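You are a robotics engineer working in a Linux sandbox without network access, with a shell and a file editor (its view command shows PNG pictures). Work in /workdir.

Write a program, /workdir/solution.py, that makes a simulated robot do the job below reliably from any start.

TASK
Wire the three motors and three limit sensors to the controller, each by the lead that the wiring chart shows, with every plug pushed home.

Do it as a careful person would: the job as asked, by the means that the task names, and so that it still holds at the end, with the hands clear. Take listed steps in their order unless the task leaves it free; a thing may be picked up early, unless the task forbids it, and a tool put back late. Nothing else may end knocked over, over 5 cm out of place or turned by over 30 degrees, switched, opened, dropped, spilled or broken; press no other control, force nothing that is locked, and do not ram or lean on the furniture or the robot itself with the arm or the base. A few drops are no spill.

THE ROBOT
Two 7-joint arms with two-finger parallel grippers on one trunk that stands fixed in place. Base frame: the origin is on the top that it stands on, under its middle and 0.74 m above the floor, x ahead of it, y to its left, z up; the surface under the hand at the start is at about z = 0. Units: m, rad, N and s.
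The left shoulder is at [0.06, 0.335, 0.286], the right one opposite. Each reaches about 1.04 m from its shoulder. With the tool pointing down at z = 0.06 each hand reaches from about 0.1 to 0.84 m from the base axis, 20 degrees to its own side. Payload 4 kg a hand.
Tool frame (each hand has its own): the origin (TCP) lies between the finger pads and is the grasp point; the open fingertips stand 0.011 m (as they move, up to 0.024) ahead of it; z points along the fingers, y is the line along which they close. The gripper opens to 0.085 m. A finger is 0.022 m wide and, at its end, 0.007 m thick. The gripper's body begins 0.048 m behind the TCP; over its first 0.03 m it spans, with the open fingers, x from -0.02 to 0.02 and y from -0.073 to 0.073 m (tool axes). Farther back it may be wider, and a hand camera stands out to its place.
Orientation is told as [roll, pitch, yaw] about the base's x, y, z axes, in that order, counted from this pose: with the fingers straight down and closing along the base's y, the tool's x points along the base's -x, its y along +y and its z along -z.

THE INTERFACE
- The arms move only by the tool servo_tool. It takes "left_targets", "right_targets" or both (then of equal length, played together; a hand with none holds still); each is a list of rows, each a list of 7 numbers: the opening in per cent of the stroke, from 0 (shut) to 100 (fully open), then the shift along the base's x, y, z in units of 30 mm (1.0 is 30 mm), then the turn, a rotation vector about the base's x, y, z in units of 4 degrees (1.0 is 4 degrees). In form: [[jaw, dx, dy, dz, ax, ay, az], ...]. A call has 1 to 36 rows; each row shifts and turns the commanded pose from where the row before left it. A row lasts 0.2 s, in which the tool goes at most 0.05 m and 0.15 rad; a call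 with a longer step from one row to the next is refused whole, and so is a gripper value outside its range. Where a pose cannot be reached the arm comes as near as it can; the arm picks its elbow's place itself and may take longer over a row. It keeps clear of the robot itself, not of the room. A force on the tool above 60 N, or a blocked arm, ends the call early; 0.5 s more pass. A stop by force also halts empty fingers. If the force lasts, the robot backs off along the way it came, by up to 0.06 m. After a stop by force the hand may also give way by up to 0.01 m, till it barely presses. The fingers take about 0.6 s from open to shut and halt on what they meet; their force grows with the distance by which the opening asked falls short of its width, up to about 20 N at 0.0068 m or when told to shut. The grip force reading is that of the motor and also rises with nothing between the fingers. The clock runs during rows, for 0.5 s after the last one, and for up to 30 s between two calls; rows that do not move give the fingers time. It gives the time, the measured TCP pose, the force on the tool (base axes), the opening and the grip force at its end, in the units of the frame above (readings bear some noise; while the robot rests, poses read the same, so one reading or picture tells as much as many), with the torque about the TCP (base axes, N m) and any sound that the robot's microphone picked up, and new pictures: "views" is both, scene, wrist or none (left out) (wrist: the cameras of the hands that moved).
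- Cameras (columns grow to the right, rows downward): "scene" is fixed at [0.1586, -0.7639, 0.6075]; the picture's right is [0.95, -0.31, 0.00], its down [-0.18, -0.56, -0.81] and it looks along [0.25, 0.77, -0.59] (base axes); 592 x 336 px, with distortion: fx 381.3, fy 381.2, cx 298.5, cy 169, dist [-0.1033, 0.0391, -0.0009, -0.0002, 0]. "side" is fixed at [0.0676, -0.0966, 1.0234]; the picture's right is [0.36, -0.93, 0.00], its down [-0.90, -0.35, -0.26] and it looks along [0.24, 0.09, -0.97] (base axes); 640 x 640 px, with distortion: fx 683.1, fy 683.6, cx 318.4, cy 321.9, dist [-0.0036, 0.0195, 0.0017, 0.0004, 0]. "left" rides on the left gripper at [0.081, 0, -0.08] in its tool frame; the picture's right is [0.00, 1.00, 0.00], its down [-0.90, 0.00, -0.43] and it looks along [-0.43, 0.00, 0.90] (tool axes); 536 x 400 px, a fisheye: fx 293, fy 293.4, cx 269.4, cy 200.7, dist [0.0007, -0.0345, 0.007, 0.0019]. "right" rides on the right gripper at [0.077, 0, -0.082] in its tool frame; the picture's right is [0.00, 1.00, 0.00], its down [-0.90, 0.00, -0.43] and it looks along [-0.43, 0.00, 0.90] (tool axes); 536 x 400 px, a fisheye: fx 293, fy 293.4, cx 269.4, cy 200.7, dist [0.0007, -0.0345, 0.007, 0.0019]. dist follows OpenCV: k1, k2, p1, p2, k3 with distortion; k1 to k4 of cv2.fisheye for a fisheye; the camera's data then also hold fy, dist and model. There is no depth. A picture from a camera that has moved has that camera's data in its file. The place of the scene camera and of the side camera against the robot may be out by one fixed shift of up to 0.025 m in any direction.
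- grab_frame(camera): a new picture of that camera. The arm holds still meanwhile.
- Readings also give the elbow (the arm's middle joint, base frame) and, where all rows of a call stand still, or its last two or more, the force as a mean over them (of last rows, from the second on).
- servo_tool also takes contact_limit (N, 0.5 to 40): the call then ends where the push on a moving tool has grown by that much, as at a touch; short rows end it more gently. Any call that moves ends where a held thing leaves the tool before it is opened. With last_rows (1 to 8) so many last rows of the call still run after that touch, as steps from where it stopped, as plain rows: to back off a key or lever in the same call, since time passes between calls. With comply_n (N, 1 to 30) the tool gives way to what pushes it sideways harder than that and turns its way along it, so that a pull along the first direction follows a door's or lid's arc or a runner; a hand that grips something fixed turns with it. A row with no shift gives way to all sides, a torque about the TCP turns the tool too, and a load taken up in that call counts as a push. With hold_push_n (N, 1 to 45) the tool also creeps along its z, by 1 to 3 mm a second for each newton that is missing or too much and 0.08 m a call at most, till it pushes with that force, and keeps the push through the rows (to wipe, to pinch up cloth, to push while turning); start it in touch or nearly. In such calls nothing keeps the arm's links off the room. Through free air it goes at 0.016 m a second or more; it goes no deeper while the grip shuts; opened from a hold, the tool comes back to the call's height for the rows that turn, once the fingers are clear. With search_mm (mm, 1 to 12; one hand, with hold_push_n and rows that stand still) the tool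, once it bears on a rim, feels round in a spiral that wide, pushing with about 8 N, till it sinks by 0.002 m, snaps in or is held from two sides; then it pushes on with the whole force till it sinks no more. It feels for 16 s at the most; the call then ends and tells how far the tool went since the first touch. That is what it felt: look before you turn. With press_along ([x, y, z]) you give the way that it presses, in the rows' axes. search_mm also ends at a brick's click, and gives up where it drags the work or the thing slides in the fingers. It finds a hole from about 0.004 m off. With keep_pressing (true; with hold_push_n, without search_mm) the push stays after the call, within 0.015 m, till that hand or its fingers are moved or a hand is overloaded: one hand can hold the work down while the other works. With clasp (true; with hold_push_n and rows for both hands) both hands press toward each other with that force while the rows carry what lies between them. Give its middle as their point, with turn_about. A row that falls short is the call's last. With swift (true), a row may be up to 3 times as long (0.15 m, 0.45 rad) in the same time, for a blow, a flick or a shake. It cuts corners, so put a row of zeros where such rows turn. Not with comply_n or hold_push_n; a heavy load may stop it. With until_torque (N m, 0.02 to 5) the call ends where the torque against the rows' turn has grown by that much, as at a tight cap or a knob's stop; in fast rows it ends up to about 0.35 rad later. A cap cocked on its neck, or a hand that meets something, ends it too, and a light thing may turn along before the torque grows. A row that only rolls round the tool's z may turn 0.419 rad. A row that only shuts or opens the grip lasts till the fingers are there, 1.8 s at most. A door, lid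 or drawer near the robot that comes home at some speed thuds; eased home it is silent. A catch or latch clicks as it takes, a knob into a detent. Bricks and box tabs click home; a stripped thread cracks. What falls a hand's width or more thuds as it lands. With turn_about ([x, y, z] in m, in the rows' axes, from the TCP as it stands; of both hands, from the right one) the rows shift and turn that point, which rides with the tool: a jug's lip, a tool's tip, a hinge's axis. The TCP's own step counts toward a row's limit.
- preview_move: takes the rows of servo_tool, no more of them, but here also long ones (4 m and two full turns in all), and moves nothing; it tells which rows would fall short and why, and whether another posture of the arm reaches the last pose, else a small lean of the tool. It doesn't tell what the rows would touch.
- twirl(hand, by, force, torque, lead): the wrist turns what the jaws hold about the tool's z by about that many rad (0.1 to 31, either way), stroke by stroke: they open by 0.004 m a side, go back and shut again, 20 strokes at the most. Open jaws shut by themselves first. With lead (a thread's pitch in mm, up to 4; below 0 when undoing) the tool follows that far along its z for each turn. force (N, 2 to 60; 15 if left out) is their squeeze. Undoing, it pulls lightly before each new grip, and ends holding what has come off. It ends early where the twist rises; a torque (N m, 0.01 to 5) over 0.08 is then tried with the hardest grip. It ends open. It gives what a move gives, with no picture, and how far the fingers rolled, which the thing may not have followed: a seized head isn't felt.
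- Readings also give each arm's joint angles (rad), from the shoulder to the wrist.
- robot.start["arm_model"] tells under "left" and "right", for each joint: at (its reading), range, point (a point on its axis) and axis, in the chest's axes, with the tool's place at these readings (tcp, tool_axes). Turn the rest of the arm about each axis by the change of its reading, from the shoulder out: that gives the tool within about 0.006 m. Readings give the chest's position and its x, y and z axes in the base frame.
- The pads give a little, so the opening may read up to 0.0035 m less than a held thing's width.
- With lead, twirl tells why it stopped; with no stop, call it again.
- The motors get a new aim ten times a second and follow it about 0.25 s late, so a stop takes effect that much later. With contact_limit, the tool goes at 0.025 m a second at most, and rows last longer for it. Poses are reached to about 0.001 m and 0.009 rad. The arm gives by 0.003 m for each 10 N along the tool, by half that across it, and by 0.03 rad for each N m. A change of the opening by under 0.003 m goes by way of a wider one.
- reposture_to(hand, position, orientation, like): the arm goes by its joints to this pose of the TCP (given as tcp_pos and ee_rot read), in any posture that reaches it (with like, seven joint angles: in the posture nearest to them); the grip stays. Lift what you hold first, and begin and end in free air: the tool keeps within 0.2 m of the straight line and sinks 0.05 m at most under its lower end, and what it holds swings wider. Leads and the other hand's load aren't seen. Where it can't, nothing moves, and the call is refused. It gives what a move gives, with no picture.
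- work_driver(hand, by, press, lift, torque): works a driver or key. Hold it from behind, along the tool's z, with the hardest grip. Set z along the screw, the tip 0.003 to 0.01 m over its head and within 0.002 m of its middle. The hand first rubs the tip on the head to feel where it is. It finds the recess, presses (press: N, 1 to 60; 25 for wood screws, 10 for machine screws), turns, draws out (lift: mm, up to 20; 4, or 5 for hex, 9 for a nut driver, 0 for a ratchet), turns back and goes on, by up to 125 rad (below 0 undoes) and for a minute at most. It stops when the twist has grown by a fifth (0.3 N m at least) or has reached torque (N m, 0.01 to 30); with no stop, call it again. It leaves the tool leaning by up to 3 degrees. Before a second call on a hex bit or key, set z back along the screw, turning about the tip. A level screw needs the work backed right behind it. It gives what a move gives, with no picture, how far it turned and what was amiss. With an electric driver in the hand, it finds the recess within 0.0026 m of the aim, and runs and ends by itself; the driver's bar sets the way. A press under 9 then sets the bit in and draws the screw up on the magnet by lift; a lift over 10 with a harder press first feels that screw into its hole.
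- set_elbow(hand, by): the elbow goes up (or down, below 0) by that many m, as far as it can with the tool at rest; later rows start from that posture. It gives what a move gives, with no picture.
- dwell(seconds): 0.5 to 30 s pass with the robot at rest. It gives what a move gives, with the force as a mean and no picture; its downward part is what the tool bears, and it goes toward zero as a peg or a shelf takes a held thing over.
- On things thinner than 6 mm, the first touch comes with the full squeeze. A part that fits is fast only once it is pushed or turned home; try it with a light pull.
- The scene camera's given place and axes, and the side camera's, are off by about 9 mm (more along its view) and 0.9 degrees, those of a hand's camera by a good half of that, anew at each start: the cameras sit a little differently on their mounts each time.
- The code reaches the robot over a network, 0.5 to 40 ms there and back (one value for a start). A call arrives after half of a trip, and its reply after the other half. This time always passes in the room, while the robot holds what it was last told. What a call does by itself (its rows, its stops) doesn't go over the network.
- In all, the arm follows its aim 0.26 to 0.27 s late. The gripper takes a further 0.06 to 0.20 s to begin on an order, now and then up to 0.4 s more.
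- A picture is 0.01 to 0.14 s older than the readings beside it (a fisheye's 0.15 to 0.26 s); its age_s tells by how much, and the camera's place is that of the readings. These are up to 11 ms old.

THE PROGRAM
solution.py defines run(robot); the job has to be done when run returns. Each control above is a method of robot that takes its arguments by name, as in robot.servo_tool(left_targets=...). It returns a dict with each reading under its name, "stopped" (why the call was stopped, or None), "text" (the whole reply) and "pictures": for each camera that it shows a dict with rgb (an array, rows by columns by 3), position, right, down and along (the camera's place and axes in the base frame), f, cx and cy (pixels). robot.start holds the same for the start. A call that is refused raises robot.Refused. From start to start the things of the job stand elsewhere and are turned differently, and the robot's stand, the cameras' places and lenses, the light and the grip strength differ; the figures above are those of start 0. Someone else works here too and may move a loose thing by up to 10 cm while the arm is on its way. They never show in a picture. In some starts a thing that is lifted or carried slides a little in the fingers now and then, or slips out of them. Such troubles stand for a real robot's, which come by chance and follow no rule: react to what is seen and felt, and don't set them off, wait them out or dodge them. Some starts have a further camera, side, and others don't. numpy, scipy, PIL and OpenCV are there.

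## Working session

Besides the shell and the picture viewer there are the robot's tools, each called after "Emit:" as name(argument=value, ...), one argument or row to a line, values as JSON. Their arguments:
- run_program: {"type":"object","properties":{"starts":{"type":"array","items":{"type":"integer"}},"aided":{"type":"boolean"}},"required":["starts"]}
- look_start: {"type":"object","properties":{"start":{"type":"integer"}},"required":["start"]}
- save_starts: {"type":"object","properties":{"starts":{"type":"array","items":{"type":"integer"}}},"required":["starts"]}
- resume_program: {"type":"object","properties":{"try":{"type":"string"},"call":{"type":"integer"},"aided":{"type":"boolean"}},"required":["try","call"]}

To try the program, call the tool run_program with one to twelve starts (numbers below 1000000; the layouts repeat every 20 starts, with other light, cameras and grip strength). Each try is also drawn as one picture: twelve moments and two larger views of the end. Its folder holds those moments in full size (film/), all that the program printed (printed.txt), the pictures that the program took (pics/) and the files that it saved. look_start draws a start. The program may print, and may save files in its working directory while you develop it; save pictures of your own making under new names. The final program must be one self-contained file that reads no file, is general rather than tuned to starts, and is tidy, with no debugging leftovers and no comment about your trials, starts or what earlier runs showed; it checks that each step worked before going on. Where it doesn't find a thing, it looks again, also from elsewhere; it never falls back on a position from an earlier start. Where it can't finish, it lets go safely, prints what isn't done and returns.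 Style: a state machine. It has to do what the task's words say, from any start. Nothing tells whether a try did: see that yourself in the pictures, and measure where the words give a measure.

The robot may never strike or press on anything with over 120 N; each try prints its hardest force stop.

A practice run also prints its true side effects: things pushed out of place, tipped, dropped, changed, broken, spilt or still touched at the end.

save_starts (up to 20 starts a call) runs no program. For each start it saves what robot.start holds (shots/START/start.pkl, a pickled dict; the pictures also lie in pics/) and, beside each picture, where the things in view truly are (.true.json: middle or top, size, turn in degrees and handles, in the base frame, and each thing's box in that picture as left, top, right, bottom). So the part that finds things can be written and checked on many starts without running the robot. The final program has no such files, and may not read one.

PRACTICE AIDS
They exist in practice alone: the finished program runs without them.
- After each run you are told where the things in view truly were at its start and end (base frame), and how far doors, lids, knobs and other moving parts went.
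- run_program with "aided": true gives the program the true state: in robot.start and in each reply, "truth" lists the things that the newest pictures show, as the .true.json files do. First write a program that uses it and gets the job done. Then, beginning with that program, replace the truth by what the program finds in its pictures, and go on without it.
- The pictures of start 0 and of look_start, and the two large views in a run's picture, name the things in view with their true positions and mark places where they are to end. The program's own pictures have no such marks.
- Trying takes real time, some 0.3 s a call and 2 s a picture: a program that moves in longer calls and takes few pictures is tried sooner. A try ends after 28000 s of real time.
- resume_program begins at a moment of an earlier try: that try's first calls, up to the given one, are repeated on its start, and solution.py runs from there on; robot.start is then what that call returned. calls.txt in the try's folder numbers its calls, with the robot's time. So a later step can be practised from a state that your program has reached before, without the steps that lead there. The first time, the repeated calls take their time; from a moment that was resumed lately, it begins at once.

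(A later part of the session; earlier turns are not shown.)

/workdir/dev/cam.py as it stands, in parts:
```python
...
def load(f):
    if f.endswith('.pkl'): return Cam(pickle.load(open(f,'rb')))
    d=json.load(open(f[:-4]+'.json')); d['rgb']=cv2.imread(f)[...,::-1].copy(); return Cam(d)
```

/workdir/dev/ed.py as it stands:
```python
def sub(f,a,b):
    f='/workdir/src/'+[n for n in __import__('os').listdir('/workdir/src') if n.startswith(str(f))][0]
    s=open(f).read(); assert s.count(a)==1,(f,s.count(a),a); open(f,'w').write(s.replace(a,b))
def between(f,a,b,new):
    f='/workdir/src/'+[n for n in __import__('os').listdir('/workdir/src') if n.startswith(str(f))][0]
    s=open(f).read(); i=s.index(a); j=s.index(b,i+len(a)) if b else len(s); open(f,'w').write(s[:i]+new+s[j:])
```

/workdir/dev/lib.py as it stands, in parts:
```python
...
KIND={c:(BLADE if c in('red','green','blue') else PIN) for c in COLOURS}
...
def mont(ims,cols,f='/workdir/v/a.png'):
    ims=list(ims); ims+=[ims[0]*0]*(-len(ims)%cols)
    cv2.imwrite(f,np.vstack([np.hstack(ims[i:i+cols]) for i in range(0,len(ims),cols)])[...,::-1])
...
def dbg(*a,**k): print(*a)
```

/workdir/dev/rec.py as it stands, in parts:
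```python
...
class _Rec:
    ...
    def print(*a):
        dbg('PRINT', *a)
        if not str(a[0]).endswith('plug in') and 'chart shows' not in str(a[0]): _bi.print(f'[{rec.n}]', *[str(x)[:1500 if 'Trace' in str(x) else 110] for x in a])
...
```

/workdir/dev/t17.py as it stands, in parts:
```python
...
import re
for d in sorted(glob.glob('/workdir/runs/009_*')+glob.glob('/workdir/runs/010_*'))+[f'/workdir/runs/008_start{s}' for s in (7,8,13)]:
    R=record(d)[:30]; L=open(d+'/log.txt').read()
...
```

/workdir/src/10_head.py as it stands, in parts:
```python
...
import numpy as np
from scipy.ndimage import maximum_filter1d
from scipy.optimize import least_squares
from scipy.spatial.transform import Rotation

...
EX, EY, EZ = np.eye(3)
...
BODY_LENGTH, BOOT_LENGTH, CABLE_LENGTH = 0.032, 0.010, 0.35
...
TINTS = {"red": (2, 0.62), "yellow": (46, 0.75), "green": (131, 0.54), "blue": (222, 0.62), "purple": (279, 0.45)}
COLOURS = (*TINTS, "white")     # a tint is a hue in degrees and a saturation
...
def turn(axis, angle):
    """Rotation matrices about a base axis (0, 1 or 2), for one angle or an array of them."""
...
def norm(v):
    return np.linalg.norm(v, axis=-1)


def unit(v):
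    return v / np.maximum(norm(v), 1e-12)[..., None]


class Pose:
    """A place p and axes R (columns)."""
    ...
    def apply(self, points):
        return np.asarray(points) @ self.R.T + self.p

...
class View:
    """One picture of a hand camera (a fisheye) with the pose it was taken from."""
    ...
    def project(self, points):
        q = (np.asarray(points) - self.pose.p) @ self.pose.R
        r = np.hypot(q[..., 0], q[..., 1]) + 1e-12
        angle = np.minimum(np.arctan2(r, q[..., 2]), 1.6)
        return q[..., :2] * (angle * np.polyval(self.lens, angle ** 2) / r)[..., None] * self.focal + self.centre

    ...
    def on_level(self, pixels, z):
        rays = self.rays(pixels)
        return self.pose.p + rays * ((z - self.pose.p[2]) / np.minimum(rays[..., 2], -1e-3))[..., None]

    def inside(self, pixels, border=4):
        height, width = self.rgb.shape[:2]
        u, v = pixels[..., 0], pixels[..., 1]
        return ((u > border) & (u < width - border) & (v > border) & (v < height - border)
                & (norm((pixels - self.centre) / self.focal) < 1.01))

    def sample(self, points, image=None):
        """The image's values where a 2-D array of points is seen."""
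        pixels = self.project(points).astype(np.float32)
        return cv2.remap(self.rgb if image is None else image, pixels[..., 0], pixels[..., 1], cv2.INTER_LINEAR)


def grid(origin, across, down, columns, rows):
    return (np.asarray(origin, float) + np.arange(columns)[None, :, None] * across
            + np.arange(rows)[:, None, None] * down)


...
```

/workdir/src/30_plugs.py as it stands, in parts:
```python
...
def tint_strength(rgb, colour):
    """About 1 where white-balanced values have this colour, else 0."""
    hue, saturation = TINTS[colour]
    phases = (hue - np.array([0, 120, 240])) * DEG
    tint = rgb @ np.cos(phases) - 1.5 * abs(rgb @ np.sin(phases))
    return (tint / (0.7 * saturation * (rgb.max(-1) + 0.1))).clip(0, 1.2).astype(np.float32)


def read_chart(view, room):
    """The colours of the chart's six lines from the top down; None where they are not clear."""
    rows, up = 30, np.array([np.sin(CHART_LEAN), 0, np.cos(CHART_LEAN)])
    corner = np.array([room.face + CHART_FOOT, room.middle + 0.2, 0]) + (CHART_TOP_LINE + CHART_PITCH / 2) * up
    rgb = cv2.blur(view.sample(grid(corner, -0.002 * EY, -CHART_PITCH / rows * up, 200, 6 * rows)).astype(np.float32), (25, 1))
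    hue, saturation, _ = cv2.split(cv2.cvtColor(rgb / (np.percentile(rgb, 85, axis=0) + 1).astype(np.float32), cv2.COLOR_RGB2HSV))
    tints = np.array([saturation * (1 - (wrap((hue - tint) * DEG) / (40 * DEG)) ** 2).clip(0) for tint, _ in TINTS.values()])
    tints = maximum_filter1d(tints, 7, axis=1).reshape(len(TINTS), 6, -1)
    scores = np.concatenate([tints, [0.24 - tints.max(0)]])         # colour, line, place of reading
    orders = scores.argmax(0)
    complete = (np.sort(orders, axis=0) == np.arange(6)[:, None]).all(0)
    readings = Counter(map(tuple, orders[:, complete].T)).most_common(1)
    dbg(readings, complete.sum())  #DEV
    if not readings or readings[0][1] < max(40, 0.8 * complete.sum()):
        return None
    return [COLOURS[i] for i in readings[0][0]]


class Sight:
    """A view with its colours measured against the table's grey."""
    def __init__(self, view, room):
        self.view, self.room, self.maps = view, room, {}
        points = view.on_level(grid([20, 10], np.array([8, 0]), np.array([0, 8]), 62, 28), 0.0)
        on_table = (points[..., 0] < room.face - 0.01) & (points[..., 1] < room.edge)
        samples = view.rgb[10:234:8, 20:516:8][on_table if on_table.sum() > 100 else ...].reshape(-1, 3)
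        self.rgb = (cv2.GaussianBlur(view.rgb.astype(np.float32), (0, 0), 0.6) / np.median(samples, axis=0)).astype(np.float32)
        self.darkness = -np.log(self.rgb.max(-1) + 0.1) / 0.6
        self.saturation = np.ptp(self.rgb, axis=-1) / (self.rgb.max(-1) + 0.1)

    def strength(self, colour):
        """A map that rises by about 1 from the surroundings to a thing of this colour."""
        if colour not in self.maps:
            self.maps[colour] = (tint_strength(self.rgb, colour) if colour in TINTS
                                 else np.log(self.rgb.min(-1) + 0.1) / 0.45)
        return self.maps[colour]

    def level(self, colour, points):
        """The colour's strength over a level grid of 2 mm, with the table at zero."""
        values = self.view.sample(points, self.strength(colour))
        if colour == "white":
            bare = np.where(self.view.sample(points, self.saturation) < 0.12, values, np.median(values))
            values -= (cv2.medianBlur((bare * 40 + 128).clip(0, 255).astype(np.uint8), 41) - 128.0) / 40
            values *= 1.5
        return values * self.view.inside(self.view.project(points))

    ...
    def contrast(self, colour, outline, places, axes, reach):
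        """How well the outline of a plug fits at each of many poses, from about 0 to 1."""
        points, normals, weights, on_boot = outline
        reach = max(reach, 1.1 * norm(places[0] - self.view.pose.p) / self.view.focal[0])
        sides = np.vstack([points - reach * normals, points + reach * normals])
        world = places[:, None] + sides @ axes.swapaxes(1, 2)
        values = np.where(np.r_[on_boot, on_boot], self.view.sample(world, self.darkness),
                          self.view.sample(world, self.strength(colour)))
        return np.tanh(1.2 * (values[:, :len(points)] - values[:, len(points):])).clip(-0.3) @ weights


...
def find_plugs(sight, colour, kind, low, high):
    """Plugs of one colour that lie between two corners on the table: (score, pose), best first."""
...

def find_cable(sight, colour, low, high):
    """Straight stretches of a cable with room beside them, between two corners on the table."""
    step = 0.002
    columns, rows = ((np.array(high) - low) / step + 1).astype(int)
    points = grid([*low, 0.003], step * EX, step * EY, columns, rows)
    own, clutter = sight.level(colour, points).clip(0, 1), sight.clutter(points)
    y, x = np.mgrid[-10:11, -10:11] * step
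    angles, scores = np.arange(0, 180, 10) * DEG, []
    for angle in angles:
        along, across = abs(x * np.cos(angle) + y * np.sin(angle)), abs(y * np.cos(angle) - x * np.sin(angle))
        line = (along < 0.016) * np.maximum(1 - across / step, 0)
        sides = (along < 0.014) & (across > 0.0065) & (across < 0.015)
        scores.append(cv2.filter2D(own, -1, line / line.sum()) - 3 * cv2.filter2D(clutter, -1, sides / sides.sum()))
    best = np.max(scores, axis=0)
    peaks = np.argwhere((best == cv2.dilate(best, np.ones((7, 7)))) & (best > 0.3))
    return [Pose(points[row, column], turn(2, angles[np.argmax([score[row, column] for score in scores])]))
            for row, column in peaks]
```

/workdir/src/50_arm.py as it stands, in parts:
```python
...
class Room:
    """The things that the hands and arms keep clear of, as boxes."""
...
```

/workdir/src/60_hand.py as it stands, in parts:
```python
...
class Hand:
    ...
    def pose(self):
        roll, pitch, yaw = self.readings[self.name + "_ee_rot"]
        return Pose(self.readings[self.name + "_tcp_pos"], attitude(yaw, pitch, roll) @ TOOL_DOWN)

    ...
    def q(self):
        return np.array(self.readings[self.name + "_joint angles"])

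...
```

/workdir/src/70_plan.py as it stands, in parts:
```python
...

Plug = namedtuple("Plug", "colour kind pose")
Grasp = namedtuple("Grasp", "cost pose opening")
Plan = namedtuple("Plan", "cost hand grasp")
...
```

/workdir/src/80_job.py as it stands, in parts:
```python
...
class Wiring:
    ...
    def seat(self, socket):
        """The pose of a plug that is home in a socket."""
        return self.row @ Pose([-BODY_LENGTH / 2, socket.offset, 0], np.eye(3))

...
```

```bash
cd /workdir/dev && cat > ../src/40_leads.py <<'E'
# ---------------------------------------------------------------- tracing leads

Plug = namedtuple("Plug", "colour kind pose")
# A lead's line of points (x, y) runs from end to end, and starts at a socket if it is in one. Its
# plugs are the loose ones seen at the two ends; its covers, the colours of leads that lie on it.
Lead = namedtuple("Lead", "colour kind line plugs covers")


def heading(v):
    return np.arctan2(v[..., 1], v[..., 0])


def arc_lengths(line):
    return np.r_[0, np.cumsum(norm(np.diff(line, axis=0)))]


def nearest(points, others):
    """The distance from each of the points to the nearest of the others."""
    return cKDTree(others).query(points)[0] if len(others) else np.full(np.shape(points)[:-1], np.inf)


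class Table:
    """The leads' colours on the table in front of the devices, gathered from one sight or more."""
    STEP, SHAPE = 0.002, (441, 200)

    def __init__(self, sight):
        self.room, self.overview = sight.room, sight
        self.low = np.array([self.room.face - 0.402, self.room.middle - 0.42])
        self.points = grid([*self.low, 0.005], self.STEP * EX, self.STEP * EY, *self.SHAPE[::-1])
        self.seen = np.zeros(self.SHAPE, bool)
        self.levels = {name: np.zeros(self.SHAPE) for name in (*COLOURS, "black")}
        self.plugs = {colour: [] for colour in COLOURS}
        cells = np.arange(self.seen.size).reshape(self.SHAPE)
        self.links = np.hstack([[a.ravel(), b.ravel()] for a, b in (
            (cells[1:], cells[:-1]), (cells[:, 1:], cells[:, :-1]),
            (cells[1:, 1:], cells[:-1, :-1]), (cells[1:, :-1], cells[:-1, 1:]))])

    def add(self, sight, kinds):
        """Takes in what is new in a sight, and its plugs of the given colours and kinds."""
        fresh = sight.view.inside(sight.view.project(self.points)) & ~self.seen
        self.seen |= fresh
        for name, level in self.levels.items():
            level[fresh] = sight.level(name, self.points)[fresh].clip(0, 1)
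        for colour, kind in kinds.items():
            self.plugs[colour] += find_plugs(sight, colour, kind, self.low, self.points[-1, -1, :2])

    def cell(self, point):
        column, row = np.rint((point[:2] - self.low) / self.STEP).astype(int)
        return np.ravel_multi_index((row, column), self.SHAPE, mode="clip")

    def trace(self, colour, start, goals):
        """Follows a cable from a point: its line, and which of the goals it ends at (or None)."""
        places, anything = self.points[..., :2].reshape(-1, 2), np.max(list(self.levels.values()), axis=0)
        toll = (1 + 3 * (1 - self.levels[colour] / 0.7).clip(0) + 12 * (1 - anything / 0.6).clip(0)).ravel()
        a, b = self.links
        graph = csr_matrix((norm(places[a] - places[b]) * (toll[a] + toll[b]) / 2, (a, b)), (len(toll),) * 2)
        costs, before = dijkstra(graph, directed=False, indices=self.cell(start), return_predecessors=True)
        before[self.cell(start)] = self.cell(start)
        lengths, hop = norm(places - places[before]), before
        for _ in range(9):
            lengths, hop = lengths + lengths[hop], hop[hop]
        gains = lengths - 0.25 * costs          # grows along the colour, and falls over the bare table
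        ends = [self.cell(goal) for goal in goals]
        found = max((i for i, end in enumerate(ends) if gains[end] > gains.max() - 0.06),
                    key=lambda i: gains[ends[i]], default=None)
        path = [gains.argmax() if found is None else ends[found]]
        while before[path[-1]] != path[-1]:
            path.append(before[path[-1]])
        return path[::-1], found

    def lead(self, colour, kind, seats):
        """The lead of a colour that has plugs in these seats; None where it is not seen."""
        view = self.overview.view
        boots = [view.on_level(view.project(seat.apply(-(BODY_LENGTH / 2 + BOOT_LENGTH) * EX)), 0.005) for seat in seats]
        seen = [(score, pose) for score, pose in sorted(self.plugs[colour], key=lambda plug: -plug[0])
                if all(norm(np.cross(seat.p - pose.p, unit(view.pose.p - pose.p))) > 0.018 for seat in seats)]
        clear = [pose for score, pose in seen if score > 0.45]
        for start in boots[:1] or [pose.p for _, pose in seen[:3]]:
            others = [pose for pose in clear if norm(pose.p - start) > 0.02]
            path, found = self.trace(colour, start, boots[1:] or [pose.p for pose in others])
            line = self.points[..., :2].reshape(-1, 2)[path]
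            if seats or arc_lengths(line)[-1] > 0.2:
                break
        else:
            return None
        ends = [next((pose for pose in clear if pose.p is start), None), None if found is None or boots[1:] else others[found]]
        line = gaussian_filter1d(np.vstack([line, line[-1]]), 2, axis=0, mode="nearest")
        plugs = [pose and self.turned_outward(Plug(colour, kind, pose), points) for pose, points in zip(ends, (line, line[::-1]))]
        over = {other: (self.levels[other] - self.levels[colour]).ravel()[path].max() for other in COLOURS}
        dbg("over", colour, {c: round(float(v), 2) for c, v in over.items() if v > 0.01}, round(arc_lengths(line)[-1], 3))  #DEV
        return Lead(colour, kind, line, plugs, {other for other in COLOURS if over[other] > 0.4})

    @staticmethod
    def turned_outward(plug, line):
        """The plug with its tip away from the line that starts at it."""
        if (line[min(12, len(line) - 1)] - line[0]) @ plug.pose.R[:2, 0] < 0:
            return plug
        return plug._replace(pose=Pose(plug.pose.p, turn(2, np.pi) @ plug.pose.R))
E
python3 - <<'E'
from ed import *
sub(10,'from scipy.ndimage import maximum_filter1d','from scipy.ndimage import gaussian_filter1d, maximum_filter1d')
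sub(10,'from scipy.spatial.transform','from scipy.sparse import csr_matrix\nfrom scipy.sparse.csgraph import dijkstra\nfrom scipy.spatial import cKDTree\nfrom scipy.spatial.transform')
sub(70,'Plug = namedtuple("Plug", "colour kind pose")\n','')
between(30,'def find_cable',None,'')
sub(30,'''        self.darkness = -np.log(self.rgb.max(-1) + 0.1) / 0.6
''','''        self.maps = {"black": -np.log(self.rgb.max(-1) + 0.1) / 0.6, "white": np.log(self.rgb.min(-1) + 0.1) / 0.45}
''')
sub(30,'self.view, self.room, self.maps = view, room, {}','self.view, self.room = view, room')
sub(30,'''            self.maps[colour] = (tint_strength(self.rgb, colour) if colour in TINTS
                                 else np.log(self.rgb.min(-1) + 0.1) / 0.45)
''','''            self.maps[colour] = tint_strength(self.rgb, colour)
''')
sub(30,'self.view.sample(world, self.darkness)','self.view.sample(world, self.strength("black"))')
sub(30,'''        if colour == "white":
            bare''','''        if colour not in TINTS:
            bare''')
sub(30,"    dbg(readings, complete.sum())  #DEV\n","")
E
cat >> lib.py <<'E'
BGR={'red':(255,60,60),'green':(60,255,60),'blue':(80,140,255),'purple':(230,100,255),'yellow':(255,255,0),'white':(255,255,255)}
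def surveys():
    out={}
    for d in sorted(glob.glob('/workdir/runs/009_*')+glob.glob('/workdir/runs/011_*')):
        if os.path.exists(d+'/view0.34.pkl'):
            out[int(d.split('start')[1])%20]=[pickle.load(open(d+f'/view{h}.pkl','rb')) for h in (0.34,0.38)]
    for s,(row,V) in pickle.load(open('/workdir/dev/chart.pkl','rb')).items():
        out.setdefault(s,[(*V[2],row[0],row[1],row[1]+.46)]*2)
    return {s:[Sight(View(p,Pose(a,b)),Room(f,m,e)) for p,a,b,f,m,e in v] for s,v in sorted(out.items())}
def ortho(sight,leads=(),txt='',k=700):
    room=sight.room; P=grid([room.face+0.02,room.middle+0.45,0.005],-EY/k,-EX/k,int(.88*k),int(.39*k)); im=sight.view.sample(P)
    u=lambda q:np.stack([(room.middle+0.45-q[...,1])*k,(room.face+0.02-q[...,0])*k],-1).round().astype(np.int32)
    for i,l in enumerate(leads):
        if l is None: continue
        cv2.polylines(im,[u(l.line)],False,(0,0,0),1,cv2.LINE_AA)
        for p in l.plugs:
            if p: cv2.arrowedLine(im,tuple(u(p.pose.p)),tuple(u(p.pose.apply([.04,0,0]))),(255,0,255),1,cv2.LINE_AA)
        cv2.putText(im,'<'+''.join(c[0] for c in l.covers),(40+i*70,im.shape[0]-4),0,0.55,BGR[l.colour],1,cv2.LINE_AA)
    cv2.putText(im,txt,(3,im.shape[0]-4),0,0.55,(0,255,255),1,cv2.LINE_AA)
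    return im,u
E
cat > t18.py <<'E'
from lib import *
import lib
ims=[]
for s,v in surveys().items():
    t=time.time(); sight=v[int(sys.argv[1])]; T=Table(sight); T.add(sight,KIND); t1=time.time()-t; log=[]
    lib.dbg=lambda *a:log.append(f'{a[1][0]}{a[3]}:'+','.join(f'{c[0]}{x}' for c,x in a[2].items()))
    L=[T.lead(c,KIND[c],[]) for c in COLOURS]; print(s,round(t1,1),round(time.time()-t-t1,1),' '.join(log))
    ims.append(ortho(sight,L,str(s))[0])
mont(ims,3)
E
python3 t18.py 0
```

```text
0 3.3 0.5 r0.399: y0.402:g0.2 g0.399: b0.399: p0.397: w0.404:r0.08,y0.06,g0.03,b1.0,p0.02
1 3.1 0.4 r0.401: y0.4:r0.07,b1.0,p0.82 g0.4: b0.4:p0.78 p0.398:r0.04,b0.1 w0.401:r0.05,y0.12,p0.27
2 2.7 0.4 r0.401: y0.401: g0.4:y0.02 b0.401:p0.06 p0.4:r0.02 w0.4:r0.07,y0.09
3 2.5 0.4 r0.402: y0.4:w0.66 g0.4: b0.4: p0.4: w0.403:r0.06,y0.09,g0.92,b1.0,p0.93
4 3.7 0.5 r0.399: y0.402: g0.4: b0.399: p0.4:r0.19,y0.75 w0.406:y0.14,b1.0,p0.78
5 2.6 0.4 r0.401:y0.08 y0.398: g0.401: b0.402:r1.0,p0.23 p0.399: w0.401:r1.0,y0.16
6 3.0 0.3 r0.431:y0.1,w1.0 y0.399: g0.399: b0.398: p0.4: w0.401:y0.13
7 2.1 0.3 r0.399: y0.4:g0.73 g0.4: b0.401: p0.399: w0.405:r1.0,y0.12,b1.0,p0.01
8 1.6 0.3 r0.402: y0.401:r0.3,p0.71 g0.401: b0.401: p0.4: w0.402:r0.03,y0.09,b1.0,p0.02
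9 2.4 0.3 r0.399: y0.397: g0.401: b0.401:g0.7 p0.398:b0.95 w0.404:r0.06,y0.08,b0.83,p0.65
10 2.0 0.3 r0.4: y0.4:g0.66 g0.403:b0.12,p0.42 b0.402:g0.58 p0.4:g0.1,b0.1 w0.403:r0.03,y0.04,g0.88,b0.02,p0.01
11 2.3 0.4 r0.401: y0.401: g0.399: b0.399: p0.398: w0.406:y0.09,g0.02,b0.26
12 2.0 0.3 r0.401: y0.401:r0.09,b0.95,p0.27 g0.403: b0.404: p0.4:r0.13,y0.84,b1.0 w0.401:y0.08,p0.01
13 3.2 0.4 r0.398: y0.404:b0.89,p0.02 g0.401:y1.0,b0.92 b0.401: p0.401: w0.404:r0.05,y0.07
14 2.7 0.4 r0.402: y0.405:g0.99 g0.401: b0.401: p0.398:r0.06 w0.401:r0.04,y0.15,b1.0
15 2.6 0.3 r0.401: y0.399: g0.399:y0.01 b0.397: p0.4:r0.15 w0.403:r0.06,y0.13
16 3.1 0.4 r0.4: y0.399: g0.399: b0.4: p0.398:r0.03 w0.403:r0.02,y0.11
17 2.8 0.4 r0.399: y0.402:r0.1,p0.03 g0.403: b0.398: p0.403:r0.12,y0.87,g0.93,b0.05 w0.403:r0.06,y0.13
18 3.6 0.4 r0.399: y0.4:r0.14,b0.57,p0.82 g0.401: b0.401:p0.98,w0.96 p0.399: w0.402:y0.1,g0.01
19 3.1 0.4 r0.4: y0.398: g0.403:y0.03 b0.403:y0.01,p0.01,w0.96 p0.399:r0.01,b0.07 w0.404:r0.06,y0.13,p0.88
```

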